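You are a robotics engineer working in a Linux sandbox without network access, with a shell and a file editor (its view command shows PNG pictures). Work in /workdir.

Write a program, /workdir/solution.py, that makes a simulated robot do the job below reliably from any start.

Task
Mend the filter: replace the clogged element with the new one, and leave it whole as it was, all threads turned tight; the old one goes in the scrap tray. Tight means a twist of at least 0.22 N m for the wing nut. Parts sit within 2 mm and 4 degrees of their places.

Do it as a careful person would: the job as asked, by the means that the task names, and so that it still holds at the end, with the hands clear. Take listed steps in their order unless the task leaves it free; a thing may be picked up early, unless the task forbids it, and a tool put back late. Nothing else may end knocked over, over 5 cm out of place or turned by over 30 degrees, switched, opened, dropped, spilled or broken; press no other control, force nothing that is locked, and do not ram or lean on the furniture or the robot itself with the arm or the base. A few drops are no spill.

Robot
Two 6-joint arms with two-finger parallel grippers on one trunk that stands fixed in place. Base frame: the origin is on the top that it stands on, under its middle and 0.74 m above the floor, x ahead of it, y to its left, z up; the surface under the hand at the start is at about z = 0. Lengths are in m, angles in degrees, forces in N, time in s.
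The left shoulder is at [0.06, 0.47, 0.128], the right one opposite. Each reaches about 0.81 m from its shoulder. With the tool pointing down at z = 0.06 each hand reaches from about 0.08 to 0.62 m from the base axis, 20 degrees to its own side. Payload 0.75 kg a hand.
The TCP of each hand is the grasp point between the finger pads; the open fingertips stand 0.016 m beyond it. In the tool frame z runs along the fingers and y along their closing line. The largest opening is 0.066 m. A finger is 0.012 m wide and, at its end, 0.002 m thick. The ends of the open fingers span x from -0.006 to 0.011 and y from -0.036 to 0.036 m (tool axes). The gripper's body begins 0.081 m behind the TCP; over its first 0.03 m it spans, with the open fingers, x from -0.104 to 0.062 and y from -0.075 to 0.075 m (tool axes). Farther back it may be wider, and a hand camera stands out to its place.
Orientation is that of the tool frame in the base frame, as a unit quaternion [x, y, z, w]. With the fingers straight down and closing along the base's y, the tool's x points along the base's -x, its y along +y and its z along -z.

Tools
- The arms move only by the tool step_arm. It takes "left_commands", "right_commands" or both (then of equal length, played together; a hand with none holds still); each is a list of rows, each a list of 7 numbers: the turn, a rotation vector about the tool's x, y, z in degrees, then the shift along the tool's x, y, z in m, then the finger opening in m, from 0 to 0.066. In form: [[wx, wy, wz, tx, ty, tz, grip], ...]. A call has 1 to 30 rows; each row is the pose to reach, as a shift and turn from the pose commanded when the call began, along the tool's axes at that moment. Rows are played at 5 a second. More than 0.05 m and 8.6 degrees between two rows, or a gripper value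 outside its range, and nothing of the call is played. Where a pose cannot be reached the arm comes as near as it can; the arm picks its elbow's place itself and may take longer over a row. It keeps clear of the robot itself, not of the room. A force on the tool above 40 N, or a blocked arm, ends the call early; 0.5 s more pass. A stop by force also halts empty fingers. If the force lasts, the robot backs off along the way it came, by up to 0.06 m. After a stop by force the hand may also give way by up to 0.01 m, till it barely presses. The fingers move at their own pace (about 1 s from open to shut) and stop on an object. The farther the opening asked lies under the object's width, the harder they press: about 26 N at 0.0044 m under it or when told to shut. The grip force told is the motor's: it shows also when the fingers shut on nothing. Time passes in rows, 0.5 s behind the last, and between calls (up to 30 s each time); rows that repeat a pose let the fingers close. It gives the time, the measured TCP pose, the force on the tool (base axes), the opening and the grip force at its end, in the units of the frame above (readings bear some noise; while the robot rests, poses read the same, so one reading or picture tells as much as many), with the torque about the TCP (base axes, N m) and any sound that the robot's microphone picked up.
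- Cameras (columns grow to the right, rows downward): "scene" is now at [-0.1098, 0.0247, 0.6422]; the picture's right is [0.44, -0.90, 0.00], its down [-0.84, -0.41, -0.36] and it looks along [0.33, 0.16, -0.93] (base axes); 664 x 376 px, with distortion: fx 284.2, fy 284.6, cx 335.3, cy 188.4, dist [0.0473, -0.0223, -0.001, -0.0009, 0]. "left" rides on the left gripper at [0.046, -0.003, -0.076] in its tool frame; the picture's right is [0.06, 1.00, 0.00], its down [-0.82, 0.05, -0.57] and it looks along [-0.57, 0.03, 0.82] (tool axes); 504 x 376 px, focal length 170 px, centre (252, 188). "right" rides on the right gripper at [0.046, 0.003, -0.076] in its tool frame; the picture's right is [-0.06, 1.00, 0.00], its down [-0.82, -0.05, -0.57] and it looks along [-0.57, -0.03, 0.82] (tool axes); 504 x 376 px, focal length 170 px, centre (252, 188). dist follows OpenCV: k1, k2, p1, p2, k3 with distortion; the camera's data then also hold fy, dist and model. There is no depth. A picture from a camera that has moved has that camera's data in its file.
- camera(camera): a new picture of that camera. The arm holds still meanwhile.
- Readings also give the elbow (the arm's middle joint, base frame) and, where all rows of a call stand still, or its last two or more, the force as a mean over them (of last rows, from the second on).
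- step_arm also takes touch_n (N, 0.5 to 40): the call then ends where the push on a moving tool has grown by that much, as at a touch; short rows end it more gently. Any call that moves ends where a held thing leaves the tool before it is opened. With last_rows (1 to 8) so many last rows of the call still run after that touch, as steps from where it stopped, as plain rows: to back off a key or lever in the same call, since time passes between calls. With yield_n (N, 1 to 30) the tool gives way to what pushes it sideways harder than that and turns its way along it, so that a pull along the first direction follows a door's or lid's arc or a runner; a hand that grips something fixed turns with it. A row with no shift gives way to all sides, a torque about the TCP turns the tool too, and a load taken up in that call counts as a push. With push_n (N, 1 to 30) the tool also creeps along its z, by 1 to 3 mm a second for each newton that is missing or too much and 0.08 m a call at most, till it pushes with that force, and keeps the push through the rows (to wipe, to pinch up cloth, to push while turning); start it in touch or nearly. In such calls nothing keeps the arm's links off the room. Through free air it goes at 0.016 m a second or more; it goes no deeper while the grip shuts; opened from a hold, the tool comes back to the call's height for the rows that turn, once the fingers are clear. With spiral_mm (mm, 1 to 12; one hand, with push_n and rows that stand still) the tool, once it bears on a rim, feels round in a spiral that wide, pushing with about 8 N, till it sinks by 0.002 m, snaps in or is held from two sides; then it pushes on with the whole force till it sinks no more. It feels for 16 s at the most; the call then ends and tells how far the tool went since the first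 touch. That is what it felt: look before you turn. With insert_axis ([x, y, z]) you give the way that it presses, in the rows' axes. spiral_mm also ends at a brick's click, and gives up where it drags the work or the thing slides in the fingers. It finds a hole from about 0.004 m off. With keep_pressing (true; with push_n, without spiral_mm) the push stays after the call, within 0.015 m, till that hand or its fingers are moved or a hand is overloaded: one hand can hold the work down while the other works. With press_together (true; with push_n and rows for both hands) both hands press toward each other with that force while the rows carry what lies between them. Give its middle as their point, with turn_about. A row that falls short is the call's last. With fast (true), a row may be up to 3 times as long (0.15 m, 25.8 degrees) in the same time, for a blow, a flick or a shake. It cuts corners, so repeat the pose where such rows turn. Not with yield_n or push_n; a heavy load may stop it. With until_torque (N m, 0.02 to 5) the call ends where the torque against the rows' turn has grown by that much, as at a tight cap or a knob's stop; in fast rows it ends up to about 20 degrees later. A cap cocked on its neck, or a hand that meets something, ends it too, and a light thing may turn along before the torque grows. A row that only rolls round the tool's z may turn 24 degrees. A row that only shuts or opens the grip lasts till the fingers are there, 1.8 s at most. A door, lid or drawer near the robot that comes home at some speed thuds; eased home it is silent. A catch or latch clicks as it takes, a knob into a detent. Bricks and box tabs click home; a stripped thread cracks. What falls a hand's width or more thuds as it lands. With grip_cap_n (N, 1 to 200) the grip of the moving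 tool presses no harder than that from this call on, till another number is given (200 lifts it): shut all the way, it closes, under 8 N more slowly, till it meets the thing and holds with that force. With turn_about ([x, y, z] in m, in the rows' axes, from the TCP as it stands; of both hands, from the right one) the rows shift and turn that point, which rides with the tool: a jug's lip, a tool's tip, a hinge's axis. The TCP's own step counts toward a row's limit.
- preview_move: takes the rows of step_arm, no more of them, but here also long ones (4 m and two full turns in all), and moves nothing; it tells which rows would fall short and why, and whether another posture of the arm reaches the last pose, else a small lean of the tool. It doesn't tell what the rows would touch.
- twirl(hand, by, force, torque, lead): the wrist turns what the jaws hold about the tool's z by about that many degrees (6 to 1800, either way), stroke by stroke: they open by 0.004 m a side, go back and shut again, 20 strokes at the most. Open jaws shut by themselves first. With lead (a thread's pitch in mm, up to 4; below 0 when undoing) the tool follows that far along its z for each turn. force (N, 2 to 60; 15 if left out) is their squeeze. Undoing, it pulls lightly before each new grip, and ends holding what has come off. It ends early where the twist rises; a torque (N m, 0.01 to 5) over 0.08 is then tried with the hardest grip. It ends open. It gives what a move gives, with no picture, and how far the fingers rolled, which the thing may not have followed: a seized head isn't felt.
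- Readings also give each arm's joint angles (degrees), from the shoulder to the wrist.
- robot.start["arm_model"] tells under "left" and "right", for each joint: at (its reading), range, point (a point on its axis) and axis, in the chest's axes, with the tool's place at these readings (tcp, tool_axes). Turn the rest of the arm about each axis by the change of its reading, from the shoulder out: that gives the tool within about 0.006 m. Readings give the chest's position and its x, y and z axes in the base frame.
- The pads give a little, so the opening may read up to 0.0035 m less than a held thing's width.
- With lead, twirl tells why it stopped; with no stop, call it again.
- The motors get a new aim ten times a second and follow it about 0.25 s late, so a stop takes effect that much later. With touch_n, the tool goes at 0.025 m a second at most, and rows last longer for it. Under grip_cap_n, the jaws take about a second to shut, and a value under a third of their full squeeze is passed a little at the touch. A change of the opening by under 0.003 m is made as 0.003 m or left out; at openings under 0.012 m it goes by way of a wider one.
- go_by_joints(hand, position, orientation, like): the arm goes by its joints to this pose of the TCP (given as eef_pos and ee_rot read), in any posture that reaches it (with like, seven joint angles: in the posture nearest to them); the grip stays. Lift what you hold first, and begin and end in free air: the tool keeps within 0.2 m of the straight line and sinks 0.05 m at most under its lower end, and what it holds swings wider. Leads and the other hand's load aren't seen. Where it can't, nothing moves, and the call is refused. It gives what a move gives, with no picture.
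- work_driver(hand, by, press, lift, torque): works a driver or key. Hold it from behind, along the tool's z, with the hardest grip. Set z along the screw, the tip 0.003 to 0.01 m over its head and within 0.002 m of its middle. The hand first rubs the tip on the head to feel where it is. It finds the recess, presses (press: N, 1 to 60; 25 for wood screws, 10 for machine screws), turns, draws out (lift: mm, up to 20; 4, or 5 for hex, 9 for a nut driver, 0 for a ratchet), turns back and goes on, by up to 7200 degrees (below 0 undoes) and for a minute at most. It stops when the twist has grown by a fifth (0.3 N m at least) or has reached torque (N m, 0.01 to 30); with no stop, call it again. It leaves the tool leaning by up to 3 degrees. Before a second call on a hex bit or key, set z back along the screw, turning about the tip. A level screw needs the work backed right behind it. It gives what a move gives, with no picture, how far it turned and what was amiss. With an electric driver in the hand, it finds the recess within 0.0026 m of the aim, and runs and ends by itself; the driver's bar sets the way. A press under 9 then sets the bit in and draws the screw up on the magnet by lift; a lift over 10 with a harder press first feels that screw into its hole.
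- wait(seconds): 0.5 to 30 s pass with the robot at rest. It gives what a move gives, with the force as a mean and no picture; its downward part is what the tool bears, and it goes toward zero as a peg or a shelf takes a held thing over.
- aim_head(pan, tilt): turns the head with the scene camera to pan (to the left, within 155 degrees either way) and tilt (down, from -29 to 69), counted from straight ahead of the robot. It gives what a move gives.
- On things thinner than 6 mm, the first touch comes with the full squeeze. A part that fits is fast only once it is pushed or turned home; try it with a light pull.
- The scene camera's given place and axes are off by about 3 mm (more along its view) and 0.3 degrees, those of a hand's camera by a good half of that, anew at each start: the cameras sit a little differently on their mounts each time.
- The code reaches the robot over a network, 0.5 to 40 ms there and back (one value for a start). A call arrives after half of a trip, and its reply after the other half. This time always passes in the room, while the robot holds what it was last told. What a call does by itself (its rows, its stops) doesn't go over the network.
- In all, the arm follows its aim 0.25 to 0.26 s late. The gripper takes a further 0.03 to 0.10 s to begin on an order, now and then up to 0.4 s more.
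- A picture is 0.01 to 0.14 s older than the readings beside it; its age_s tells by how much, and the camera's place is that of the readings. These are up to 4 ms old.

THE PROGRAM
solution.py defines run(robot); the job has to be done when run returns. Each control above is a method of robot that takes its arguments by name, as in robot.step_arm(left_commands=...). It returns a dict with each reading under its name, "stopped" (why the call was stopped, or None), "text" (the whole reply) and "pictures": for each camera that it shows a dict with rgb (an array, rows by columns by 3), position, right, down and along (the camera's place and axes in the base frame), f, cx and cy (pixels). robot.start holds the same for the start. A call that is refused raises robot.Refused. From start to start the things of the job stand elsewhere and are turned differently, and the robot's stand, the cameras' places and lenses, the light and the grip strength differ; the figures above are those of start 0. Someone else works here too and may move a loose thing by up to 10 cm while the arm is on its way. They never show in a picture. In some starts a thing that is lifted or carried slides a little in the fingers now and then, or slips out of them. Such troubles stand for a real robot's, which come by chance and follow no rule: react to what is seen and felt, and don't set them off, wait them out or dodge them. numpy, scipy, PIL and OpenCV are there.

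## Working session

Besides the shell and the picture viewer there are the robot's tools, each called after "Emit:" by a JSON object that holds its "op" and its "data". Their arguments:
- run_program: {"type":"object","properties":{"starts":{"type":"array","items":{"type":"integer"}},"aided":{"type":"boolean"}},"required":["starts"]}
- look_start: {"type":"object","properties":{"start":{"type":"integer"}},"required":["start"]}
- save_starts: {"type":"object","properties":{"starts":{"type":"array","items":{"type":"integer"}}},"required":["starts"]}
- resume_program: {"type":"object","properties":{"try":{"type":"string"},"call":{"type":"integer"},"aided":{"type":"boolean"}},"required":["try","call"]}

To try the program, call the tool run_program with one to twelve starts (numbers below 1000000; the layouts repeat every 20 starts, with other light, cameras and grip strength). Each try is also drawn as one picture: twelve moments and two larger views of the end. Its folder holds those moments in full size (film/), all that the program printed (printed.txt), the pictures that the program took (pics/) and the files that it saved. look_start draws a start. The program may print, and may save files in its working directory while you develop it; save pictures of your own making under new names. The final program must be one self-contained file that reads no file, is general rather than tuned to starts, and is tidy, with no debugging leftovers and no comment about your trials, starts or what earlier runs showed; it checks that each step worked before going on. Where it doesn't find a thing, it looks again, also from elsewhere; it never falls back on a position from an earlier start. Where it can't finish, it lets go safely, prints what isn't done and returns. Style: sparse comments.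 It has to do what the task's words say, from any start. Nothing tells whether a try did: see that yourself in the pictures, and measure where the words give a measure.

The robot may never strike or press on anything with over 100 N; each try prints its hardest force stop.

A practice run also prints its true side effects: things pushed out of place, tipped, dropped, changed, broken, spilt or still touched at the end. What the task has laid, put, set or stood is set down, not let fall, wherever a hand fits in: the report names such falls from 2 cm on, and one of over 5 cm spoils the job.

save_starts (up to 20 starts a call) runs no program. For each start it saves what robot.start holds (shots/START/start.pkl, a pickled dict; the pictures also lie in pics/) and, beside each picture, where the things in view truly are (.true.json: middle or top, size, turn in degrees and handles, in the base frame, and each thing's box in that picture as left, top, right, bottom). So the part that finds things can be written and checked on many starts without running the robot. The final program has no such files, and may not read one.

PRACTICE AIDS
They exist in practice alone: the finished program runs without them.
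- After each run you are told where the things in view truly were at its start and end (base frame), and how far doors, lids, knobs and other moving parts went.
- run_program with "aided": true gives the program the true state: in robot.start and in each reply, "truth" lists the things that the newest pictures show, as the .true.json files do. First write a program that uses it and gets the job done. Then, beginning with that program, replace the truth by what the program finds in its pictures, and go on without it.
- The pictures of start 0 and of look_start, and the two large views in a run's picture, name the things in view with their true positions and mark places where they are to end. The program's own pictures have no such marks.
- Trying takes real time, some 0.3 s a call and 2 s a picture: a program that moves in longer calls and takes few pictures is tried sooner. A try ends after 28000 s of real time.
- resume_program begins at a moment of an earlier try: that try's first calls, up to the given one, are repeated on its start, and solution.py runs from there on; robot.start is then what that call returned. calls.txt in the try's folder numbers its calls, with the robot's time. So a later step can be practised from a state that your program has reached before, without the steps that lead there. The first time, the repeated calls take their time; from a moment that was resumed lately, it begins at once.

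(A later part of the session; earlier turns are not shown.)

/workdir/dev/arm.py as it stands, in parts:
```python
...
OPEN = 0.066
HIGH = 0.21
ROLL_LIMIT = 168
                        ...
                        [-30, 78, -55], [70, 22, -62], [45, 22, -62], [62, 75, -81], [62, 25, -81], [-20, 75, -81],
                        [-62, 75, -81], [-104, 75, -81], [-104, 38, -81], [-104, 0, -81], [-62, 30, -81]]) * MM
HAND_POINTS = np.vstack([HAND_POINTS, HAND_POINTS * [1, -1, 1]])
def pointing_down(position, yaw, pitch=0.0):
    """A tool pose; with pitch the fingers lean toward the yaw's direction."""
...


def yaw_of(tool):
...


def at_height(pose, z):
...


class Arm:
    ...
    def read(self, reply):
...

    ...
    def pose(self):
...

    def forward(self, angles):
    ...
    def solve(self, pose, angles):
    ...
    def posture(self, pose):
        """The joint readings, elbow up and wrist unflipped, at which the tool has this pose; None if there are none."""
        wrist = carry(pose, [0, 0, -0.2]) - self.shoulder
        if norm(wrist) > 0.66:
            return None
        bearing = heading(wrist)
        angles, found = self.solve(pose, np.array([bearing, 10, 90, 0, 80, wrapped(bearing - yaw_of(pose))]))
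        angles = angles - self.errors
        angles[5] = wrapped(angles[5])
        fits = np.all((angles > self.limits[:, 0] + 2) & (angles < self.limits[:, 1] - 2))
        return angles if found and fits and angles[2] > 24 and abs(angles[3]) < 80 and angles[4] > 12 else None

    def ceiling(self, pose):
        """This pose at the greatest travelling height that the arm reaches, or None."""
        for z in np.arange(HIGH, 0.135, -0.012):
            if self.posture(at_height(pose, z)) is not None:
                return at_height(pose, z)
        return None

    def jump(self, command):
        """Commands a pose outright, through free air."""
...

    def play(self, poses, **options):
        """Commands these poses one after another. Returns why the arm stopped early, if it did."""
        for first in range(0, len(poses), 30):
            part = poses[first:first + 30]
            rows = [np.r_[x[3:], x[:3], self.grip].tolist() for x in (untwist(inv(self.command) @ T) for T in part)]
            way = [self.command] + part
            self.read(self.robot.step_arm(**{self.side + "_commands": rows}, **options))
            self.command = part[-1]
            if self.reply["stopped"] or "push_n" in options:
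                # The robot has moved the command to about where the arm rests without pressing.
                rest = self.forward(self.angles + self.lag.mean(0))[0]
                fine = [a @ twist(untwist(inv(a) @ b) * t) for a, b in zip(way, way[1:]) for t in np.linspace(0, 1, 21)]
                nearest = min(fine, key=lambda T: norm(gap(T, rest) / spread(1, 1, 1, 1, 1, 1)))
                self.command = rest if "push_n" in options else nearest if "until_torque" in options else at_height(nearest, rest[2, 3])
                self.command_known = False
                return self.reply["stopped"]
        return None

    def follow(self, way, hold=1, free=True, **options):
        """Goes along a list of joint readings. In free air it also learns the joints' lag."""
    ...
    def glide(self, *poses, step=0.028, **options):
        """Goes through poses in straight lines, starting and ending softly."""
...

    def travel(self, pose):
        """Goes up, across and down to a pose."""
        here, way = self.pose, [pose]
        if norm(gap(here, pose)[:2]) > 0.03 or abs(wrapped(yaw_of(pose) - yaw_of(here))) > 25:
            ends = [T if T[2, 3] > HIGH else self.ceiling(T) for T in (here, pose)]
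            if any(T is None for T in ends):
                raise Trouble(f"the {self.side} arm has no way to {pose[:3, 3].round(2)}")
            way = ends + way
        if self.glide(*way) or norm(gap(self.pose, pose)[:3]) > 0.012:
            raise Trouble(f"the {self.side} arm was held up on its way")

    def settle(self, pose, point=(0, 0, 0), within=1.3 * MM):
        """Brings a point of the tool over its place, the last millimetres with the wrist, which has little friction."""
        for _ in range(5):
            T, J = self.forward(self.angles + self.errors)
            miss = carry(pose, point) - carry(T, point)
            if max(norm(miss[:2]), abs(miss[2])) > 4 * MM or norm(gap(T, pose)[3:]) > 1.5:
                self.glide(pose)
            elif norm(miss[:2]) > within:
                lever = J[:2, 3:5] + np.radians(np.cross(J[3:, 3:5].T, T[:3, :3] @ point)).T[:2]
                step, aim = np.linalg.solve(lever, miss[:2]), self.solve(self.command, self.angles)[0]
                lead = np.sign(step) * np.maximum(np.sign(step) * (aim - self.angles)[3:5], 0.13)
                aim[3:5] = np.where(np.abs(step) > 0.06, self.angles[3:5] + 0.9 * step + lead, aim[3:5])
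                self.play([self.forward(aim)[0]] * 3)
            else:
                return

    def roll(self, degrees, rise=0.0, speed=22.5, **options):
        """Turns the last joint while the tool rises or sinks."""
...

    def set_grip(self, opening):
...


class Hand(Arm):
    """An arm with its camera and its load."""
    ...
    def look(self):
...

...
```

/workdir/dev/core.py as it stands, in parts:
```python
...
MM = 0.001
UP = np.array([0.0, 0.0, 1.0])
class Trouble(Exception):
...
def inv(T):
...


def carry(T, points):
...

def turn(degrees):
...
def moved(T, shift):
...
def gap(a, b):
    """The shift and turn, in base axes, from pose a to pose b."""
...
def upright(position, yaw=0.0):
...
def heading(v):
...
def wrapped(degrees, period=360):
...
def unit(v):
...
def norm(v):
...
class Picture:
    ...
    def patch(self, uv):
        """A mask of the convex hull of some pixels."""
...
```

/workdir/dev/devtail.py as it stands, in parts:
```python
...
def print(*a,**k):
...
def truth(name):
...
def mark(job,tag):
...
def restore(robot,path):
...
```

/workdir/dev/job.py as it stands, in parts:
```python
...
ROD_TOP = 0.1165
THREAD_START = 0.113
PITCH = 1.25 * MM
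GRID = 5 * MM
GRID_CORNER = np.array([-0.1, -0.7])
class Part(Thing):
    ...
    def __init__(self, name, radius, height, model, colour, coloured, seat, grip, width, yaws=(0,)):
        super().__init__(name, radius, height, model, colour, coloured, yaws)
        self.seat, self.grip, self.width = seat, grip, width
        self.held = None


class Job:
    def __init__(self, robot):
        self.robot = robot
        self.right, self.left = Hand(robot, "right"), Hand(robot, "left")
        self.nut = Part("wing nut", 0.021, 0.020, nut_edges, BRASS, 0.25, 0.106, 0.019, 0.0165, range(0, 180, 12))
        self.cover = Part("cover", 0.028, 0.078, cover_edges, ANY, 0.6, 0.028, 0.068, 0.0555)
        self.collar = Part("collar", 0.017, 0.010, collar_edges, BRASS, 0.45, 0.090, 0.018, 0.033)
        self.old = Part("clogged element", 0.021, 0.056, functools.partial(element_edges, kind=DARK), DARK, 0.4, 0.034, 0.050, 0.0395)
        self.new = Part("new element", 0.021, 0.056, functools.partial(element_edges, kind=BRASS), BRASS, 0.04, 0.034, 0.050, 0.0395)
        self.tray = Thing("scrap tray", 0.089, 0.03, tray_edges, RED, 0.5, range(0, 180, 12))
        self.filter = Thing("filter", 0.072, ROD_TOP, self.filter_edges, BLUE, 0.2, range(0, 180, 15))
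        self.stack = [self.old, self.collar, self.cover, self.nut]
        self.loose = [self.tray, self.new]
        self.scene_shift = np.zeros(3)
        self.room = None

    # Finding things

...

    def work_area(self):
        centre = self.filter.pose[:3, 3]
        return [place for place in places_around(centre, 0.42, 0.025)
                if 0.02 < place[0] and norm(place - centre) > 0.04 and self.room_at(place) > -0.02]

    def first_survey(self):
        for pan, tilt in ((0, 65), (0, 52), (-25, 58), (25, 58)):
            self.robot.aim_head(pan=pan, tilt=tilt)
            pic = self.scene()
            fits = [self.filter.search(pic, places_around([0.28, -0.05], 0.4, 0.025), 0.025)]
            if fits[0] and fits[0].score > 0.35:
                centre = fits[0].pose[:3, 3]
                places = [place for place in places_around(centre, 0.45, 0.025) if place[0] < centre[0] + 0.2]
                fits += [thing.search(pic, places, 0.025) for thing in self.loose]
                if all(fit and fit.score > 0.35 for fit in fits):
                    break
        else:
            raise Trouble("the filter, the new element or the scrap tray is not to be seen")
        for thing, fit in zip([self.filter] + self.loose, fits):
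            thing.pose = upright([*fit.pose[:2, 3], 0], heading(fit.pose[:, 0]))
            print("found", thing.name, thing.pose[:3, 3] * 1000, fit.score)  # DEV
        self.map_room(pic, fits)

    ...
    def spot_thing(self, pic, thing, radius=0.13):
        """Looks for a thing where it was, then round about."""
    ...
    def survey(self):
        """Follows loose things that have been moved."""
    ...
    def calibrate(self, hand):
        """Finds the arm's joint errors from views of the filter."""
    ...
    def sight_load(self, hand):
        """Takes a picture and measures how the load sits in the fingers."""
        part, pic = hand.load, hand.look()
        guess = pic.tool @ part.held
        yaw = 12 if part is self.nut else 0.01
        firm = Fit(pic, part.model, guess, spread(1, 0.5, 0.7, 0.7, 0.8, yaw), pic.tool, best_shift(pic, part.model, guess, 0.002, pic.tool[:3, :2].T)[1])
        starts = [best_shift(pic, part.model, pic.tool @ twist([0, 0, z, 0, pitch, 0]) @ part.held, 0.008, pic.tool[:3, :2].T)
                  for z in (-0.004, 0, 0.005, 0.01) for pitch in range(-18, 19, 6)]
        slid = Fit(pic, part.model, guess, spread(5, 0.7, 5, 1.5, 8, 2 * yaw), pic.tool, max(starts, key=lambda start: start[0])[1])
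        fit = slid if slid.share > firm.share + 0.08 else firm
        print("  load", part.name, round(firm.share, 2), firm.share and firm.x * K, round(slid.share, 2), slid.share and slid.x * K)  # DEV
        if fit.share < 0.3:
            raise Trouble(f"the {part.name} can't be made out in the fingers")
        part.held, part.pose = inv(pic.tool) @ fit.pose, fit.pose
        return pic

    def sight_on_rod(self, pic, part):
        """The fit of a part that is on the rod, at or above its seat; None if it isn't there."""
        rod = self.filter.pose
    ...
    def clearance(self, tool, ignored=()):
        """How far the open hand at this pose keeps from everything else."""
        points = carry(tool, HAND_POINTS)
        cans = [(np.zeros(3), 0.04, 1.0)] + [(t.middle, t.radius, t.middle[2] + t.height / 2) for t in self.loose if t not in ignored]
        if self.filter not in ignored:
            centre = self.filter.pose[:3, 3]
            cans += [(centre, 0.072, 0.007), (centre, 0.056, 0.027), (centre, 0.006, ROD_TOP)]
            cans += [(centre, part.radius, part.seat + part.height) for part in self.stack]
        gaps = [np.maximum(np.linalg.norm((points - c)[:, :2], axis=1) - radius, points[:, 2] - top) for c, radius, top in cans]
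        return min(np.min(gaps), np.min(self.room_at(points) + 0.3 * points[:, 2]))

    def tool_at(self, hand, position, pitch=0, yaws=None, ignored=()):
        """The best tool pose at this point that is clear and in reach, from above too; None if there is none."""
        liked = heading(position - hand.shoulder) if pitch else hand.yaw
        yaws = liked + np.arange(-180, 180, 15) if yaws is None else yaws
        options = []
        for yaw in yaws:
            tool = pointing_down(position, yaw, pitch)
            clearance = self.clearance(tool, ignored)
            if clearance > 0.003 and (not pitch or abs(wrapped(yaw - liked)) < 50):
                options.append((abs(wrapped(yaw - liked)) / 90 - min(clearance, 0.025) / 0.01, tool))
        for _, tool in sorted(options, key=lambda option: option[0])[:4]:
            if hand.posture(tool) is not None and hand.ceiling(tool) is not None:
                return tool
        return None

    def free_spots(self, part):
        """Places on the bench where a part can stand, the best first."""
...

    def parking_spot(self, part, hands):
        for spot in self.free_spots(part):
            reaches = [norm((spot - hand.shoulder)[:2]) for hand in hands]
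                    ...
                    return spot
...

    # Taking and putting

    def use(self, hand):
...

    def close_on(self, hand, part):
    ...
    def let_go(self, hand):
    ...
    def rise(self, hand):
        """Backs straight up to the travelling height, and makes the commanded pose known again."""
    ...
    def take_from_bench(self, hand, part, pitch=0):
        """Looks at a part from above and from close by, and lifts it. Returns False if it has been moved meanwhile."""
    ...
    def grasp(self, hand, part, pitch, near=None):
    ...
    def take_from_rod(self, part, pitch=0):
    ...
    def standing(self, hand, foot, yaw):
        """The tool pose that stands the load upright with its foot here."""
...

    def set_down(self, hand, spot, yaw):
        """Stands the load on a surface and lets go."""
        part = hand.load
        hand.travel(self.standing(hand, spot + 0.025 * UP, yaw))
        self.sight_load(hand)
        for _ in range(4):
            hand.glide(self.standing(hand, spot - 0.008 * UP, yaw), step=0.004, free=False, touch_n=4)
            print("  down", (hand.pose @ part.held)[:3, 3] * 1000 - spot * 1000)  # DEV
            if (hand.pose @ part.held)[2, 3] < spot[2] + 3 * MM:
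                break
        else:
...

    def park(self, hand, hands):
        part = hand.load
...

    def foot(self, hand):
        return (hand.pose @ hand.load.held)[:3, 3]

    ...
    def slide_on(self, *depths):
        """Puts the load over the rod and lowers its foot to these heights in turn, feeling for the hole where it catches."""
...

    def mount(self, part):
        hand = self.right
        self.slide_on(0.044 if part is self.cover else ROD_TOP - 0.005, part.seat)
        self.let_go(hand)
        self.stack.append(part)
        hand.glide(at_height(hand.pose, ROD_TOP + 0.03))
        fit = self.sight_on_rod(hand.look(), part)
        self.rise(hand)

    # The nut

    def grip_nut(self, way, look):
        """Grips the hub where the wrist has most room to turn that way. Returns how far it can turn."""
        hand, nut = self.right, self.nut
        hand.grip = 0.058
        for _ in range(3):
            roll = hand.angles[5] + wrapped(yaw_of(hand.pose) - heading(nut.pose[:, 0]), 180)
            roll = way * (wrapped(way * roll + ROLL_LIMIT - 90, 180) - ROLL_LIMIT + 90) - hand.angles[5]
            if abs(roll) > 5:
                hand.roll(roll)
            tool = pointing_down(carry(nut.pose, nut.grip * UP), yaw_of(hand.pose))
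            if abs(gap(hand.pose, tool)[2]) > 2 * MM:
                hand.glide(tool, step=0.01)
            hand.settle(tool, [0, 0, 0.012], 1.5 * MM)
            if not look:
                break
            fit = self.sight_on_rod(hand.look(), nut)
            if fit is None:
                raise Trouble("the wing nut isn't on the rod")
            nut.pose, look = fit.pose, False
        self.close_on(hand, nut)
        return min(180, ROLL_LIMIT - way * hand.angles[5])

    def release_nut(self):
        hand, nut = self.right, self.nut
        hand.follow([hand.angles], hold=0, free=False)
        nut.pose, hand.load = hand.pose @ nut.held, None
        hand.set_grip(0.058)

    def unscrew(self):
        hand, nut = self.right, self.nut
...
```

Emit:
{"op": "resume_program", "data": {"try": "011_start1", "call": 191, "aided": true}}

```text
start 1: the program ran to its end; ended at 494 s after 99 calls; force stops 0; side effects: filter nut is still touched; picture: runs/012_start1/film.png
truly, at the start (base frame, m): new element middle [0.196, -0.11, 0.028], turned 138.0 degrees; filter cover middle [0.36, -0.12, 0.067], turned -90.0 degrees; wing nut middle [0.36, -0.12, 0.116], turned -90.0 degrees; scrap tray top [0.363, 0.004, 0.004], turned 82.0 degrees; scrap tray middle [0.363, 0.004, 0.015], turned 82.0 degrees; filter leaflet middle [0.588, -0.115, 0.133], turned -100.0 degrees; gauging probe middle [0.27, 0.37, 0.066], turned -90.0 degrees
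truly, at the end (base frame, m): new element middle [0.36, -0.12, 0.062], turned 138.0 degrees; filter cover middle [0.36, -0.119, 0.067], turned -90.0 degrees; wing nut middle [0.36, -0.12, 0.116], turned -66.0 degrees; clogged element middle [0.14, -0.22, 0.028], turned -89.0 degrees; scrap tray top [0.363, 0.004, 0.004], turned 82.0 degrees; scrap tray middle [0.363, 0.004, 0.015], turned 82.0 degrees; filter leaflet middle [0.588, -0.115, 0.133], turned -100.0 degrees; gauging probe middle [0.27, 0.37, 0.066], turned -90.0 degrees; probe slide middle [0.409, 0.432, 0.079], slid to 0.0 (shut 0.0, open 0.042); swing arm middle [0.423, 0.447, 0.08], turned to 80.0 degrees (shut 0.0, open 80.0); copper test workpiece middle [0.36, 0.73, 0.008], turned -90.0 degrees; probe leaflet middle [0.619, 0.54, 0.133], turned -90.0 degrees
truly, parts that move: probe slide slides from 0 (shut) to 42 (open) mm: 0 at the start, 0 to 0 on the way, 0 at the end; swing arm turns from 0 (shut) to 80 (open) degrees: 80 at the start, 80 to 80 on the way, 80 at the end
```

```bash
cd /workdir && cat $(./last)/out.txt | cut -c1-220; cat $(./last)/printed.txt
```

```text
[2]   load cover 0.8 [-0.85  0.   -0.27 -0.04 -0.06  0.  ] 0.79 [-1.11  0.02 -0.16 -0.04  0.18  0.  ]
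[4]   aimed [ -0.32   0.66 120.83] [-0.15  0.01  0.11]
[5]   lowered [-0.97  1.17 40.87] [2.0, 0.9, 2.0]
[6]   lowered [-0.31  1.46 27.86] [2.6, 2.8, 9.7]
[9]   on rod cover 0.91 0.84 [-0.1   0.47 28.23 -0.01  0.14  0.  ]
[11] == on_cov 341.3 26.534
[13]   seen wing nut 0.83 0.94 [ 0.28 -0.22] [ 262.5  -217.6    -0.06]
[15]   seen wing nut 0.81 0.89 [ 0.07 -0.21] [ 262.57 -217.81   -0.02]
[18]   closed wing nut 0.017 [-1.31  0.42 17.77]
[19] == took_nut 354.8 42.682
[21]   load wing nut 0.83 [-0.75  0.1  -0.42 -0.07 -0.13 -0.05] 0.83 [-0.38  0.14 -1.07 -0.09 -0.55 -0.04]
[22]   aimed [ -0.39   0.06 123.12] [ 0.39  0.16 90.26]
[23]   lowered [ -0.32   0.43 112.32] [1.6, 2.2, 10.4]
[24] stroke 200 199.745 [ 361.02 -118.2   111.49] [4.7, 5.7, 3.3] [-0.13  0.02  0.15] 365.1
[29]   on rod wing nut 0.76 0.94 [ -0.04   0.53 110.98  -0.03  -0.03  71.46]
[30]   closed wing nut 0.016 [ 3.21 -0.08 21.05]
[30] == s0 373.8 68.094
[31] stroke 180 179.628 [ 360.62 -118.29  109.64] [-3.2, -4.1, 10.9] [-0.15  0.07  0.11] 377.1
[36]   on rod wing nut 0.78 0.96 [ -0.09  -0.04 110.78  -0.04  -0.04  72.02]
[38]   closed wing nut 0.017 [-0.43 -0.44 18.81]
[38] == s1 386.2 87.098
[39] stroke 180 179.781 [ 360.68 -118.04  110.19] [-0.3, -0.2, 2.3] [ 0.08 -0.05  0.06] 388.8
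[44]   on rod wing nut 0.77 0.94 [ -0.16   0.05 110.47   0.04   0.02  72.37]
[46]   closed wing nut 0.016 [ 1.37 -0.42 20.05]
[46] == s2 398.4 103.974
[47] stroke 180 179.662 [ 360.82 -118.11  109.97] [4.2, 2.5, 11.1] [-0.18  0.09  0.12] 401.1
[52]   on rod wing nut 0.76 0.96 [ -0.19   0.21 109.73  -0.01  -0.01  72.94]
[53]   closed wing nut 0.017 [ 2.5  -0.02 18.08]
[53] == s3 409.4 119.507
[54] stroke 180 180.014 [ 360.56 -118.25  108.85] [0.6, -0.9, 9.0] [-0.13  0.07  0.1 ] 412.1
[59]   on rod wing nut 0.76 0.96 [ -0.4    0.25 109.21   0.01  -0.01  73.1 ]
[60]   closed wing nut 0.017 [ 2.3   0.02 19.02]
[60] == s4 421.0 137.413
[61] stroke 180 179.886 [ 360.49 -117.89  108.61] [2.2, 2.8, 10.5] [-0.1   0.14  0.13] 423.5
[66]   on rod wing nut 0.75 0.95 [ -0.34  -0.12 108.75   0.1    0.03  73.15]
[69]   closed wing nut 0.017 [ 0.99 -0.05 18.62]
[69] == s5 434.5 156.203
[70] stroke 180 179.548 [ 360.88 -117.88  107.95] [0.5, 0.8, 5.6] [-0.12  0.1   0.13] 437.1
[75]   on rod wing nut 0.74 0.96 [ -0.14   0.16 107.98  -0.05  -0.07  73.62]
[77]   closed wing nut 0.017 [-0.73 -0.37 17.76]
[77] == s6 446.7 173.831
[78] stroke 180 179.489 [ 360.67 -118.14  107.26] [2.6, 3.7, 3.6] [-0.09  0.02  0.1 ] 449.3
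[83]   on rod wing nut 0.72 0.98 [  0.03   0.45 106.85   0.02  -0.01  74.44]
[84]   closed wing nut 0.016 [ 0.66 -0.48 21.06]
[84] == s7 457.4 190.476
[85] stroke 180 179.461 [ 360.69 -118.39  106.17] [3.2, 3.2, 8.1] [-0.19  0.02  0.14] 462.8
[90]   on rod wing nut 0.7 0.96 [ -0.31   0.22 106.39   0.01  -0.    75.18]
[91]   closed wing nut 0.017 [ 2.47  0.09 18.4 ]
[91] == s8 470.6 213.086
[92] stroke 180 179.534 [ 360.69 -117.92  105.43] [0.0, -1.6, 8.6] [-0.2   0.08  0.19] 478.8
[97]   on rod wing nut 0.64 0.94 [  0.02   0.48 105.82  -0.06  -0.04  75.92]
[98]   closed wing nut 0.017 [ 2.01 -0.12 17.26]
[98] == s9 486.6 241.285
[99]    stop: row 24 : the torque grew by the amount asked; the commanded pose is now the measured one
[99] stroke 180 171.493 [ 360.62 -116.92  104.69] [-1.4, -0.6, -1.8] [-0.11  0.04 -0.29] 493.9
[99] == screwed 493.9 255.762
```

View /workdir/runs/012_start1/film.png

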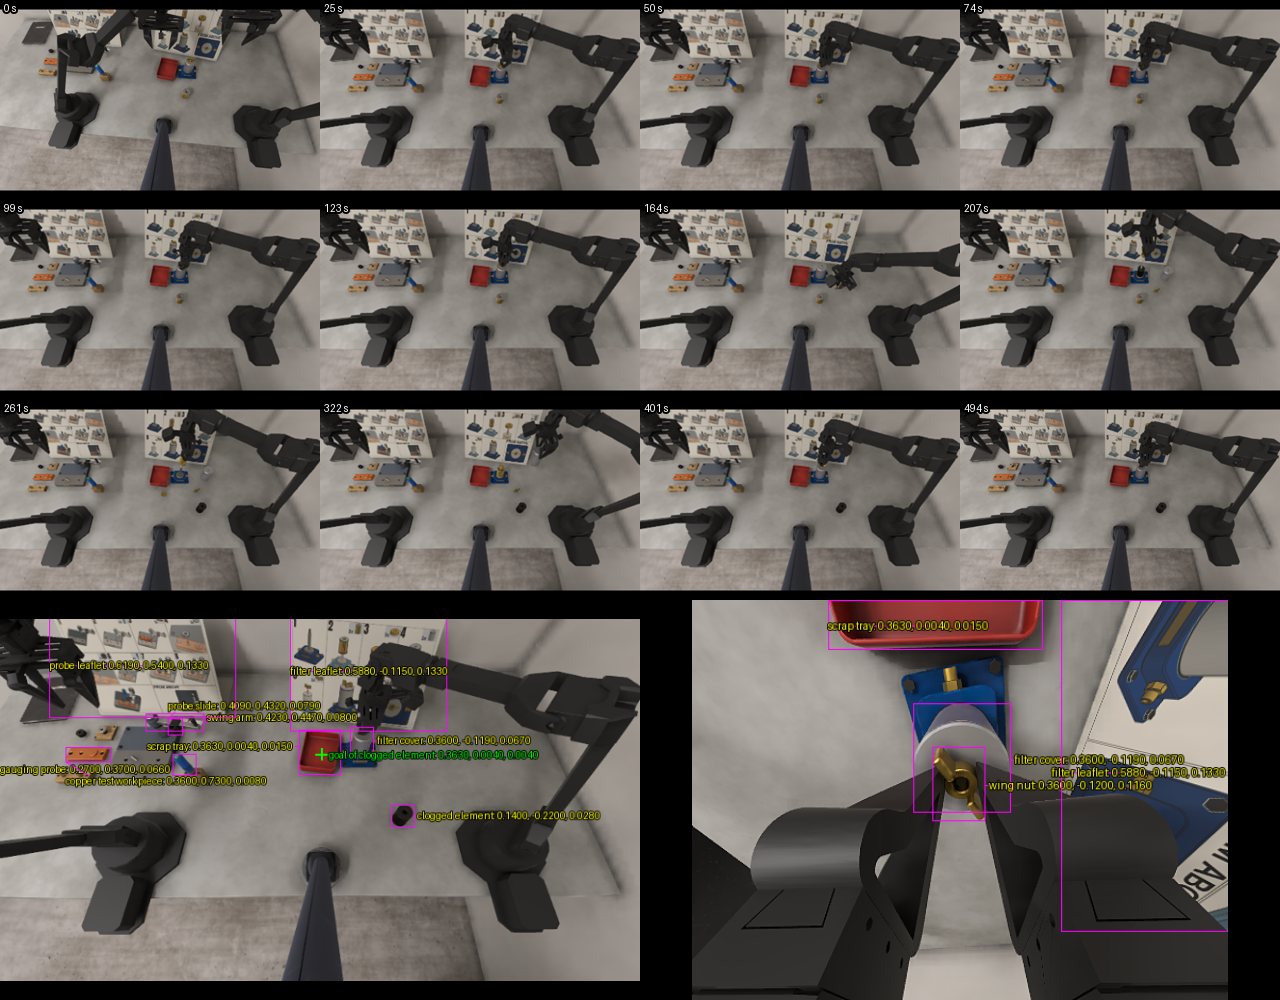

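```bash
cd /workdir && cat > dev/e10.py <<'E'
def main(robot):
    job=restore(robot,'/workdir/runs/012_start1/state_s9.pkl'); R=job.right
    for h in (job.left,R): h.read(robot.start)
    a0=R.angles[5]
    R.roll(90,rise=-1*MM)
    for k in range(40):
        R.follow([R.angles+[0,0,0,0,0,d] for d in (1.5,3)],hold=3,free=False)
        o=R.reply
        if k%2==0: R.look()
        t=truth('wing nut')
        print(round(R.angles[5]-a0,1),'cmd',round(R.solve(R.command,R.angles)[0][5]-a0,1),'tq',R.torque,o['right_ft_force'],'open',R.opening,o['right_finger_force'], (t and {k_:t[k_] for k_ in t if k_ in('turn','turned','yaw','centre','turn_deg')}) if k%2==0 else '')
        if R.torque[2]>1.4 or R.angles[5]>172: break
E
./mk e10; grep -n "" runs/012_start1/calls.txt | tail -3; cat shots/1/pics/*scene*.true.json | head -30
```

```text
288:288 485.0 s camera
289:289 486.6 s step_arm
290:290 493.9 s step_arm
{"time_s": 0.0, "things": [{"name": "new element", "centre": [0.196, -0.11, 0.028], "size": [0.042, 0.042, 0.056], "yaw": 138.0, "tilt": 0, "foot_top_z": [0.0, 0.056], "box": [376, 164, 396, 186]}, {"name": "filter cover", "centre": [0.36, -0.12, 0.067], "size": [0.056, 0.056, 0.078], "yaw": -90.0, "tilt": 0, "foot_top_z": [0.028, 0.106], "box": [380, 98, 406, 133]}, {"name": "wing nut", "centre": [0.36, -0.12, 0.116], "size": [0.042, 0.018, 0.02], "yaw": -90.0, "tilt": 0, "foot_top_z": [0.106, 0.126], "box": [388, 100, 406, 109]}, {"name": "scrap tray", "top": [0.363, 0.004, 0.004], "size": [0.104, 0.134], "yaw": 82.0}, {"name": "scrap tray", "centre": [0.363, 0.004, 0.015], "size": [0.11, 0.14, 0.03], "yaw": 82.0, "tilt": 0, "foot_top_z": [0.0, 0.03], "box": [324, 100, 370, 148]}, {"name": "filter leaflet", "centre": [0.588, -0.115, 0.133], "size": [0.42, 0.193, 0.265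], "yaw": -100.0, "tilt": 0, "foot_top_z": [0.0, 0.265], "box": [319, -11, 496, 108]}, {"name": "gauging probe", "centre": [0.27, 0.37, 0.066], "size": [0.023, 0.023, 0.12], "yaw": -90.0, "tilt": 0, "foot_top_z": [0.006, 0.126], "box": [197, 114, 218, 137]}]}
```

Emit:
{"op": "resume_program", "data": {"try": "012_start1", "call": 289, "aided": true}}

```text
start 1: the program ran to its end; ended at 551 s after 61 calls; force stops 0; side effects: filter nut is still touched; picture: runs/013_start1/film.png
truly, at the start (base frame, m): new element middle [0.196, -0.11, 0.028], turned 138.0 degrees; filter cover middle [0.36, -0.12, 0.067], turned -90.0 degrees; wing nut middle [0.36, -0.12, 0.116], turned -90.0 degrees; scrap tray top [0.363, 0.004, 0.004], turned 82.0 degrees; scrap tray middle [0.363, 0.004, 0.015], turned 82.0 degrees; filter leaflet middle [0.588, -0.115, 0.133], turned -100.0 degrees; gauging probe middle [0.27, 0.37, 0.066], turned -90.0 degrees
truly, at the end (base frame, m): filter cover middle [0.36, -0.119, 0.067], turned -90.0 degrees; wing nut middle [0.36, -0.12, 0.116], turned -71.0 degrees; clogged element middle [0.14, -0.22, 0.028], turned -89.0 degrees; scrap tray top [0.363, 0.004, 0.004], turned 82.0 degrees; scrap tray middle [0.363, 0.004, 0.015], turned 82.0 degrees; filter leaflet middle [0.588, -0.115, 0.133], turned -100.0 degrees; gauging probe middle [0.27, 0.37, 0.066], turned -90.0 degrees; probe slide middle [0.409, 0.432, 0.079], slid to 0.0 (shut 0.0, open 0.042); swing arm middle [0.423, 0.447, 0.08], turned to 80.0 degrees (shut 0.0, open 80.0); copper test workpiece middle [0.36, 0.73, 0.008], turned -90.0 degrees; probe leaflet middle [0.619, 0.54, 0.133], turned -90.0 degrees
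truly, parts that move: probe slide slides from 0 (shut) to 42 (open) mm: 0 at the start, 0 to 0 on the way, 0 at the end; swing arm turns from 0 (shut) to 80 (open) degrees: 80 at the start, 80 to 80 on the way, 80 at the end
```

```bash
cd /workdir && cat $(./last)/out.txt | cut -c1-220; cat $(./last)/printed.txt
```

```text
[3] 92.3 cmd 92.9 tq [-0.05  0.1   0.15] [0.2, -1.0, 4.8] open 0.017 33.0 {'centre': [0.36, -0.12, 0.116], 'yaw': -16.0}
[4] 95.0 cmd 95.5 tq [ 0.01 -0.01  0.11] [-1.3, -0.6, 2.2] open 0.017 33.0 
[6] 97.6 cmd 98.2 tq [ 0.09 -0.02  0.13] [-0.2, -1.4, 1.8] open 0.017 32.6 {'centre': [0.36, -0.12, 0.116], 'yaw': -22.0}
[7] 100.6 cmd 100.8 tq [ 0.06 -0.02  0.08] [-0.3, -0.6, 1.4] open 0.017 33.1 
[9] 103.6 cmd 103.8 tq [ 0.05 -0.04  0.11] [-0.3, -1.4, 2.1] open 0.017 33.2 {'centre': [0.36, -0.12, 0.116], 'yaw': -27.0}
[10] 106.1 cmd 106.7 tq [ 0.05 -0.03  0.13] [-0.3, -1.4, 1.6] open 0.017 33.1 
[12] 108.8 cmd 109.3 tq [0.07 0.03 0.08] [-0.4, -0.9, 1.6] open 0.017 33.5 {'centre': [0.36, -0.12, 0.116], 'yaw': -32.0}
[13] 111.5 cmd 112.0 tq [ 0.09 -0.04  0.11] [-1.9, -2.0, 0.1] open 0.017 33.6 
[15] 114.5 cmd 114.7 tq [ 0.14 -0.06  0.11] [-1.4, -1.4, 0.1] open 0.017 32.4 {'centre': [0.36, -0.12, 0.116], 'yaw': -38.0}
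[16] 117.0 cmd 117.6 tq [-0.28  0.08  0.16] [3.4, 3.9, 4.6] open 0.017 32.6 
[18] 119.8 cmd 120.2 tq [ 0.19 -0.11  0.17] [-1.6, -1.0, 0.2] open 0.017 33.3 {'centre': [0.36, -0.12, 0.116], 'yaw': -43.0}
[19] 122.5 cmd 123.0 tq [ 0.18 -0.11  0.13] [-0.8, -2.1, 0.2] open 0.017 32.7 
[21] 125.4 cmd 125.7 tq [0.14 0.01 0.15] [-1.8, -1.0, 0.9] open 0.017 33.1 {'centre': [0.36, -0.12, 0.116], 'yaw': -47.0}
[22] 128.0 cmd 128.5 tq [0.01 0.04 0.12] [-1.6, -1.5, -0.4] open 0.016 33.4 
[24] 130.5 cmd 131.2 tq [ 0.15 -0.1   0.13] [-1.3, -1.8, 0.4] open 0.017 33.4 {'centre': [0.36, -0.12, 0.116], 'yaw': -47.0}
[25] 132.8 cmd 133.7 tq [-0.2   0.06  0.21] [3.0, 3.6, 5.2] open 0.017 32.4 
[27] 135.1 cmd 136.0 tq [-0.21  0.03  0.21] [3.1, 3.5, 5.0] open 0.017 33.0 {'centre': [0.36, -0.12, 0.116], 'yaw': -49.0}
[28] 137.6 cmd 138.3 tq [0.11 0.01 0.2 ] [-1.4, -2.6, -0.3] open 0.017 32.2 
[30] 140.0 cmd 140.8 tq [-0.21  0.08  0.25] [3.7, 3.1, 4.1] open 0.017 33.1 {'centre': [0.36, -0.12, 0.116], 'yaw': -51.0}
[31] 142.4 cmd 143.2 tq [0.08 0.1  0.2 ] [-0.3, -2.8, 1.1] open 0.017 32.8 
[33] 144.9 cmd 145.6 tq [-0.21  0.    0.25] [2.8, 3.0, 4.1] open 0.017 32.6 {'centre': [0.36, -0.12, 0.116], 'yaw': -52.0}
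[34] 147.2 cmd 148.1 tq [-0.19  0.06  0.22] [2.6, 2.8, 5.4] open 0.017 32.6 
[36] 149.5 cmd 150.4 tq [-0.13  0.01  0.21] [1.1, 1.2, 4.5] open 0.017 33.3 {'centre': [0.36, -0.12, 0.116], 'yaw': -52.0}
[37] 152.3 cmd 152.7 tq [ 0.12 -0.04  0.17] [-1.7, -2.1, 0.8] open 0.017 32.7 
[39] 154.7 cmd 155.5 tq [-0.14  0.04  0.17] [2.5, 3.3, 5.0] open 0.017 32.8 {'centre': [0.36, -0.12, 0.116], 'yaw': -52.0}
[40] 157.4 cmd 157.9 tq [-0.2   0.08  0.16] [3.4, 2.6, 5.6] open 0.017 32.9 
[42] 160.1 cmd 160.6 tq [ 0.17 -0.09  0.17] [-3.0, -3.6, 0.9] open 0.017 33.5 {'centre': [0.36, -0.12, 0.116], 'yaw': -53.0}
[43] 162.2 cmd 163.2 tq [-0.12 -0.1   0.24] [1.3, 0.5, 3.9] open 0.017 33.7 
[45] 164.4 cmd 165.4 tq [-0.08 -0.01  0.36] [0.5, -0.6, 2.4] open 0.017 33.3 {'centre': [0.36, -0.12, 0.116], 'yaw': -54.0}
[46] 166.4 cmd 167.5 tq [-0.08 -0.07  0.31] [0.8, 1.3, 3.5] open 0.017 32.5 
[48] 168.9 cmd 169.6 tq [-0.07  0.01  0.36] [1.3, 1.0, 3.7] open 0.017 33.5 {'centre': [0.36, -0.12, 0.116], 'yaw': -58.0}
[49] 171.0 cmd 172.0 tq [ 0.   -0.06  0.39] [-0.6, -2.7, 3.2] open 0.017 33.6 
[51] 173.0 cmd 174.1 tq [-0.04 -0.01  0.38] [1.7, 0.6, 3.6] open 0.017 33.0 {'centre': [0.36, -0.12, 0.116], 'yaw': -61.0}
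[52] 174.8 cmd 176.2 tq [ 0.01 -0.21  0.43] [-1.2, -1.4, 3.0] open 0.017 32.8 
[54] 176.8 cmd 178.0 tq [-0.03 -0.08  0.48] [2.5, 0.8, 4.0] open 0.017 33.5 {'centre': [0.36, -0.12, 0.116], 'yaw': -64.0}
[55] 178.7 cmd 179.9 tq [-0.06 -0.04  0.55] [2.0, 1.5, 4.5] open 0.017 32.9 
[57] 180.2 cmd 181.9 tq [ 0.11 -0.18  0.54] [-1.1, -2.0, 2.1] open 0.017 33.5 {'centre': [0.36, -0.12, 0.116], 'yaw': -67.0}
[58] 182.0 cmd 183.4 tq [ 0.08 -0.13  0.64] [-0.9, -1.9, 3.0] open 0.017 33.2 
[60] 183.6 cmd 185.2 tq [ 0.14 -0.1   0.62] [-1.2, -2.4, 2.6] open 0.017 32.8 {'centre': [0.36, -0.12, 0.116], 'yaw': -70.0}
[61] 185.3 cmd 186.7 tq [ 0.15 -0.1   0.67] [-0.3, -1.6, 2.8] open 0.017 33.4 
```

```bash
cd /workdir && cat > dev/reach.py <<'E'
from vis import *
class R: start=pickle.load(open('shots/0/start.pkl','rb'))
h=Hand(R,'right')
print(h.limits)
for pitch in (0,15,30,40):
    out=[]
    for z in (0.02,0.055,0.1,0.138,0.17,0.21):
        b=70
        r=[d for d in np.arange(0.1,0.85,0.005) if h.posture(pointing_down(np.r_[h.shoulder[:2]+d*np.array([np.cos(np.radians(b)),np.sin(np.radians(b))]),z],b,pitch)) is not None]
        out.append((z,round(min(r),3),round(max(r),3)))
    print(pitch,out)
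E
./py dev/reach.py | sed 's/np.float64//g'
```

```text
[[-175.  175.]
 [-104.   70.]
 [   2.  178.]
 [-175.  175.]
 [-105.  126.]
 [-175.  175.]]
0 [(0.02, (0.1), (0.595)), (0.055, (0.1), (0.585)), (0.1, (0.1), (0.575)), (0.138, (0.1), (0.56)), (0.17, (0.1), (0.55)), (0.21, (0.1), (0.53))]
15 [(0.02, (0.1), (0.645)), (0.055, (0.1), (0.64)), (0.1, (0.1), (0.63)), (0.138, (0.1), (0.615)), (0.17, (0.1), (0.605)), (0.21, (0.1), (0.585))]
30 [(0.02, (0.15), (0.695)), (0.055, (0.105), (0.69)), (0.1, (0.105), (0.68)), (0.138, (0.105), (0.67)), (0.17, (0.105), (0.66)), (0.21, (0.105), (0.645))]
40 [(0.02, (0.57), (0.725)), (0.055, (0.14), (0.725)), (0.1, (0.13), (0.715)), (0.138, (0.13), (0.705)), (0.17, (0.13), (0.695)), (0.21, (0.13), (0.68))]
```

```bash
cd /workdir && cp dev/job.py dev/job_v1.py && python3 - <<'E'
p='dev/arm.py'; s=open(p).read()
a=s.index('            way = [self.command] + part\n'); b=s.index('        return None\n\n    def follow')
s=s[:a]+'''            self.read(self.robot.step_arm(**{self.side + "_commands": rows}, **options))
            self.command = part[-1]
            if self.reply["stopped"] or "push_n" in options:
                # The robot has moved the command to about where the arm rests without pressing.
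                self.command, self.command_known = self.forward(self.angles + self.lag.mean(0))[0], False
                return self.reply["stopped"]
'''+s[b:]
a=s.index('    def travel'); b=s.index('    def settle')
s=s[:a]+'''    def way_up(self, pose):
        """Leads from a pose to the full travelling height, drawing the arm in where it is stretched."""
        if pose[2, 3] > HIGH:
            return [pose]
        inward = unit((self.shoulder - pose[:3, 3]) * [1, 1, 0])
        tops = [self.ceiling(moved(pose, step * inward)) for step in (0, 0.02, 0.04)]
        if any(top is None for top in tops):
            raise Trouble(f"the {self.side} arm has no way to {pose[:3, 3].round(2)}")
        return tops[:1] if tops[0][2, 3] > HIGH - MM else tops

    def travel(self, pose):
        """Goes up, across and down to a pose."""
        here, way = self.pose, [pose]
        if norm(gap(here, pose)[:2]) > 0.03 or norm(gap(here, pose)[3:]) > 25:
            way = self.way_up(here) + self.way_up(pose)[::-1] + way
        if self.glide(*way) or norm(gap(self.pose, pose)[:3]) > 0.015:
            raise Trouble(f"the {self.side} arm was held up on its way")

'''+s[b:]
s=s.replace('''    def ceiling(self, pose):
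        """This pose at the greatest travelling height that the arm reaches, or None."""
        for z in np.arange(HIGH, 0.135, -0.012):''','''    def ceiling(self, pose, least=0.11):
        """This pose at the greatest travelling height that the arm reaches, or None."""
        for z in np.arange(HIGH, least, -0.012):''')
s=s.replace('''[-62, 75, -81], [-104, 75, -81], [-104, 38, -81], [-104, 0, -81], [-62, 30, -81]]) * MM''','''[-62, 75, -81], [-104, 75, -81], [-104, 38, -81], [-104, 0, -81], [-62, 30, -81],
                        [62, 65, -115], [62, 22, -115], [50, 22, -150]]) * MM''')
open(p,'w').write(s)

p='dev/job.py'; s=open(p).read()
s=s.replace('''PITCH = 1.25 * MM
''','''TRAY_FLOOR = 0.004
PITCHES = (0, 15, 30, 40)
''')
a=s.index('    def work_area'); b=s.index('    def first_survey')
s=s[:a]+s[b:]
s=s.replace("(centre, 0.006, ROD_TOP)]","(centre, 0.025, ROD_TOP)]")
s=s.replace("if hand.posture(tool) is not None and hand.ceiling(tool) is not None:","if hand.posture(tool) is not None and hand.ceiling(tool, 0.135) is not None:")
a=s.index('    def parking_spot'); b=s.index('    # Taking and putting')
s=s[:a]+'''    def parking_spot(self, part, grips):
        """The best free spot that these hands reach with their fingers at these pitches; None if there is none."""
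        limit = 0.5 if all(hand is self.right for hand, _ in grips) else 0.55
        for spot in self.free_spots(part):
            if all(0.24 < norm((spot - hand.shoulder)[:2]) < limit + 0.003 * pitch
                   and self.tool_at(hand, spot + part.grip * UP, pitch, ignored=[part]) is not None for hand, pitch in grips):
                return spot
        return None

    def grip_for(self, reaches):
        """The first hand and pitch that pass this test."""
        for grip in itertools.product((self.right, self.left), PITCHES):
            if reaches(*grip) is not None:
                return grip
        raise Trouble("neither hand can get there")

    def grip_for_tray(self):
        return self.grip_for(lambda hand, pitch: self.tool_at(hand, self.tray.pose[:3, 3] + self.old.grip * UP, pitch, ignored=[self.old]))

'''+s[b:]
a=s.index('    def park(self'); b=s.index('    def foot(')
s=s[:a]+'''    def park(self, hand, taker=None):
        """Stands the load on a free spot from which it can be taken with the given hand and pitch."""
        part = hand.load
        self.survey()
        for grips in ([taker or (self.right, 0)], []):
            spot = self.parking_spot(part, [(hand, part.pitch)] + grips)
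            if spot is not None:
                break
        else:
            raise Trouble(f"there is no room on the bench for the {part.name}")
        print("park", part.name, spot)  # DEV
        yaw = yaw_of(self.tool_at(hand, spot + part.grip * UP, part.pitch))
        hand.travel(self.standing(hand, spot + 0.025 * UP, yaw))
        self.sight_load(hand)
        self.set_down(hand, spot, yaw)
        self.loose.append(part)
        self.rise(hand)

    def fetch(self, part, hand, pitch=0):
        """Gets a part from the bench into this hand, by way of a nearer spot if need be."""
        for _ in range(6):
            self.survey()
            if self.grasp(hand, part, pitch) is not None:
                if self.take_from_bench(hand, part, pitch):
                    return
            else:
                helper, lean = self.grip_for(lambda helper, lean: self.grasp(helper, part, lean))
                if self.take_from_bench(helper, part, lean):
                    self.park(helper, (hand, pitch))
        raise Trouble(f"the {part.name} can't be picked up")

    def scrap(self, hand):
        """Stands the load in the scrap tray, or on the bench if the tray has got out of this hand's reach."""
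        part, tray = hand.load, self.tray
        self.survey()
        for _ in range(4):
            inward = unit((hand.shoulder - tray.pose[:3, 3]) * [1, 1, 0])
            spots = [tray.pose[:3, 3] + TRAY_FLOOR * UP + step * inward for step in (0, 0.012)]
            tools = [(spot, self.tool_at(hand, spot + part.grip * UP, part.pitch)) for spot in spots]
            spot, tool = next((pair for pair in tools if pair[1] is not None), (None, None))
            if tool is None:
                return self.park(hand, self.grip_for_tray())
            if norm((self.foot(hand) - spot)[:2]) < 0.012:
                break
            hand.travel(self.standing(hand, spot + 0.045 * UP, yaw_of(tool)))
            fit = self.spot_thing(self.sight_load(hand), tray)
            print("  tray", fit and (fit.score, fit.share, gap(tray.pose, fit.pose) * K))  # DEV
            if fit:
                tray.pose = upright([*fit.pose[:2, 3], 0], heading(fit.pose[:, 0]))
        else:
            raise Trouble("the scrap tray can't be made out")
        self.set_down(hand, spot, yaw_of(hand.pose))
        self.scrapped = True
        self.rise(hand)

'''+s[b:]
a=s.index('    def set_down'); b=s.index('    def park(self')
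s=s[:a]+'''    def set_down(self, hand, spot, yaw):
        """Lowers the load till it stands on a surface, and lets go."""
        for beyond in (0.008, 0.009, 0.01, 0.012):
            hand.glide(self.standing(hand, spot - beyond * UP, yaw), step=0.004, free=False, touch_n=4)
            print("  down", (self.foot(hand) - spot) * 1000)  # DEV
            if self.foot(hand)[2] < spot[2] + 3 * MM:
                return self.let_go(hand)
        raise Trouble(f"something is in the way under the {hand.load.name}")

'''+s[b:]
s=s.replace('''        self.held = None

''','''        self.held = None

    @property
    def pitch(self):
        """How far the fingers that hold it lean when it stands upright."""
        pitch = np.degrees(np.arcsin(self.held[0, 2]))
        return -pitch if abs(pitch) > 8 else 0

''')
s=s.replace('''        part.held, part.pose = inv(pic.tool) @ fit.pose, fit.pose
        return pic
''','''        part.held, part.pose = inv(pic.tool) @ fit.pose, fit.pose
        pic.clear[pic.patch(fit.uv)] = 0
        del pic.fields
        return pic
''')
s=s.replace('''        self.room = None
''','''        self.room = None
        self.scrapped = self.tight = False
''')
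a=s.index('    def mount'); 
s=s[:a]+'''    def mount(self, part):
        hand = self.right
        self.slide_on(0.044 if part is self.cover else ROD_TOP - 0.005, part.seat)
        self.let_go(hand)
        self.stack.append(part)
        hand.glide(at_height(hand.pose, ROD_TOP + 0.035))
        fit = self.sight_on_rod(hand.look(), part)
        self.rise(hand)

    # The nut

    def look_at_nut(self):
        fit = self.sight_on_rod(self.right.look(), self.nut)
        if fit is None:
            raise Trouble("the wing nut isn't on the rod")
        self.nut.pose = fit.pose

    def grip_nut(self, way, look):
        """Grips the hub where the wrist has most room to turn that way. Returns how far it can turn."""
        hand, nut = self.right, self.nut
        hand.grip = 0.058
        for looked in range(1 + look):
            if looked:
                self.look_at_nut()
            roll = hand.angles[5] + wrapped(yaw_of(hand.pose) - heading(nut.pose[:, 0]), 180)
            roll = way * (wrapped(way * roll + ROLL_LIMIT - 90, 180) - ROLL_LIMIT + 90) - hand.angles[5]
            if abs(roll) > 5:
                hand.roll(roll)
            tool = pointing_down(carry(nut.pose, nut.grip * UP), yaw_of(hand.pose))
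            if looked == look or gap(hand.pose, tool)[2] < -0.01:
                if abs(gap(hand.pose, tool)[2]) > 2 * MM:
                    hand.glide(tool, step=0.01)
                hand.settle(tool, [0, 0, 0.012], 1.8 * MM)
        self.close_on(hand, nut)
        return min(180, ROLL_LIMIT - way * hand.angles[5])

    def release_nut(self):
        hand, nut = self.right, self.nut
        hand.follow([hand.angles], hold=0, free=False)
        pose, hand.load = hand.pose @ nut.held, None
        nut.pose = upright([*nut.pose[:2, 3], pose[2, 3]], heading(pose[:, 0]))
        hand.set_grip(0.058)

    def go_to_nut(self):
        hand = self.right
        self.use(hand)
        hand.grip = OPEN
        hand.travel(pointing_down(self.filter.pose[:3, 3] + (ROD_TOP + 0.035) * UP, hand.yaw))
        self.look_at_nut()

    def unscrew(self):
        hand, nut = self.right, self.nut
        self.go_to_nut()
        if nut.pose[2, 3] < nut.seat + 2 * MM:
            self.filter.pose[:2, 3] = nut.pose[:2, 3]
        for stroke in range(24):
            angle = self.grip_nut(-1, stroke % 3 == 0 or stroke == 1)
            height = hand.pose[2, 3]
            hand.roll(-angle, rise=6 * MM)
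            print("stroke", round(angle), (hand.pose[2, 3] - height) * 1000, self.foot(hand)[2] * 1000, hand.reply["right_ft_force"], hand.torque, hand.reply["clock"])  # DEV
            if hand.pose[2, 3] > height + 2.5 * MM and self.foot(hand)[2] > THREAD_START - MM:
                hand.glide(moved(hand.pose, 0.012 * UP), step=0.004, free=False, touch_n=8)
                if hand.pose[2, 3] > height + 0.01:
                    self.stack.remove(nut)
                    return self.rise(hand)
            self.release_nut()
        raise Trouble("the wing nut doesn't come off")

    def start_nut(self):
        hand, nut = self.right, self.nut
        self.slide_on(THREAD_START)
        nut.pose = hand.pose @ nut.held
        self.stack.append(nut)
        hand.roll(min(200, ROLL_LIMIT - hand.angles[5]), rise=-3 * MM, until_torque=0.2)
        self.release_nut()

    def tighten(self):
        hand, nut = self.right, self.nut
        drags, late = [0.12], False
        for stroke in range(18):
            angle = self.grip_nut(1, late or stroke % 2 == 0)
            late = late or nut.pose[2, 3] < nut.seat + 2.2 * MM
            stopped = hand.roll(angle, rise=-2 * MM, speed=8 if late else 22.5, until_torque=0.2)
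            print("stroke", round(angle), late, self.foot(hand)[2] * 1000, hand.reply["right_ft_force"], hand.torque, hand.reply["clock"])  # DEV
            if not stopped and not late:
                drags.append(hand.torque[2])
            # The hub slips in the fingers till the wings bear on them; from there on the twist rises.
            while stopped and late and not self.tight and hand.angles[5] < ROLL_LIMIT:
                hand.follow([hand.angles + [0, 0, 0, 0, 0, step] for step in (1.5, 3)], hold=3, free=False)
                self.tight = hand.torque[2] > np.median(drags) + 0.33
                print("  proof", hand.angles[5], hand.torque, np.median(drags))  # DEV
            self.release_nut()
            if self.tight:
                self.look_at_nut()
                return self.rise(hand)
        raise Trouble("the wing nut doesn't come tight")

    # The whole

    def get_ready(self):
        for hand in (self.left, self.right):
            hand.jump(hand.rest)
        self.first_survey()
        self.calibrate(self.right)

    def step(self):
        """Does the next thing that is due. Returns False if there is none."""
        right, old = self.right, self.old
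        missing = [part for part in (self.new, self.collar, self.cover, self.nut) if part not in self.stack]
        if old in self.stack:
            part = self.stack[-1]
            if part is self.nut:
                self.unscrew()
                self.park(right)
            elif part is old:
                self.survey()
                hand, pitch = self.grip_for_tray()
                self.take_from_rod(old, pitch if hand is right else 0)
                self.scrap(right)
            else:
                self.take_from_rod(part)
                self.park(right)
        elif missing:
            self.fetch(missing[0], right)
            if missing[0] is self.nut:
                self.start_nut()
            else:
                self.mount(missing[0])
        elif not self.tight:
            self.tighten()
        elif not self.scrapped:
            self.survey()
            hand, pitch = self.grip_for_tray()
            self.fetch(old, hand, pitch)
            self.scrap(hand)
        else:
            return False
        return True
'''
open(p,'w').write(s)
p='dev/devtail.py'; s=open(p).read()
s+='''
def steps(job,n=0):
    while job.step():
        n+=1; mark(job,f'{n:02d}')
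    for h in (job.right,job.left):
        if norm(gap(h.pose,h.rest)[:3])>0.05: h.travel(h.rest)
    print('DONE')
'''
open(p,'w').write(s)
open('dev/e11.py','w').write('''def main(robot):
    job=Job(robot); job.get_ready(); mark(job,'00'); steps(job)
''')
E
cat > dev/t1.py <<'E'
from vis import *
for p in (15,30):
    T=pointing_down([0,0,0.05],40,p); held=inv(T); print(np.degrees(np.arcsin(held[0,2])), T[:3,2])
E
./py dev/t1.py
```

```text
-14.999999999999998 [ 0.2   0.17 -0.97]
-29.999999999999996 [ 0.38  0.32 -0.87]
```

```bash
cd /workdir && ./mk e11
```

```text
(no output)
```

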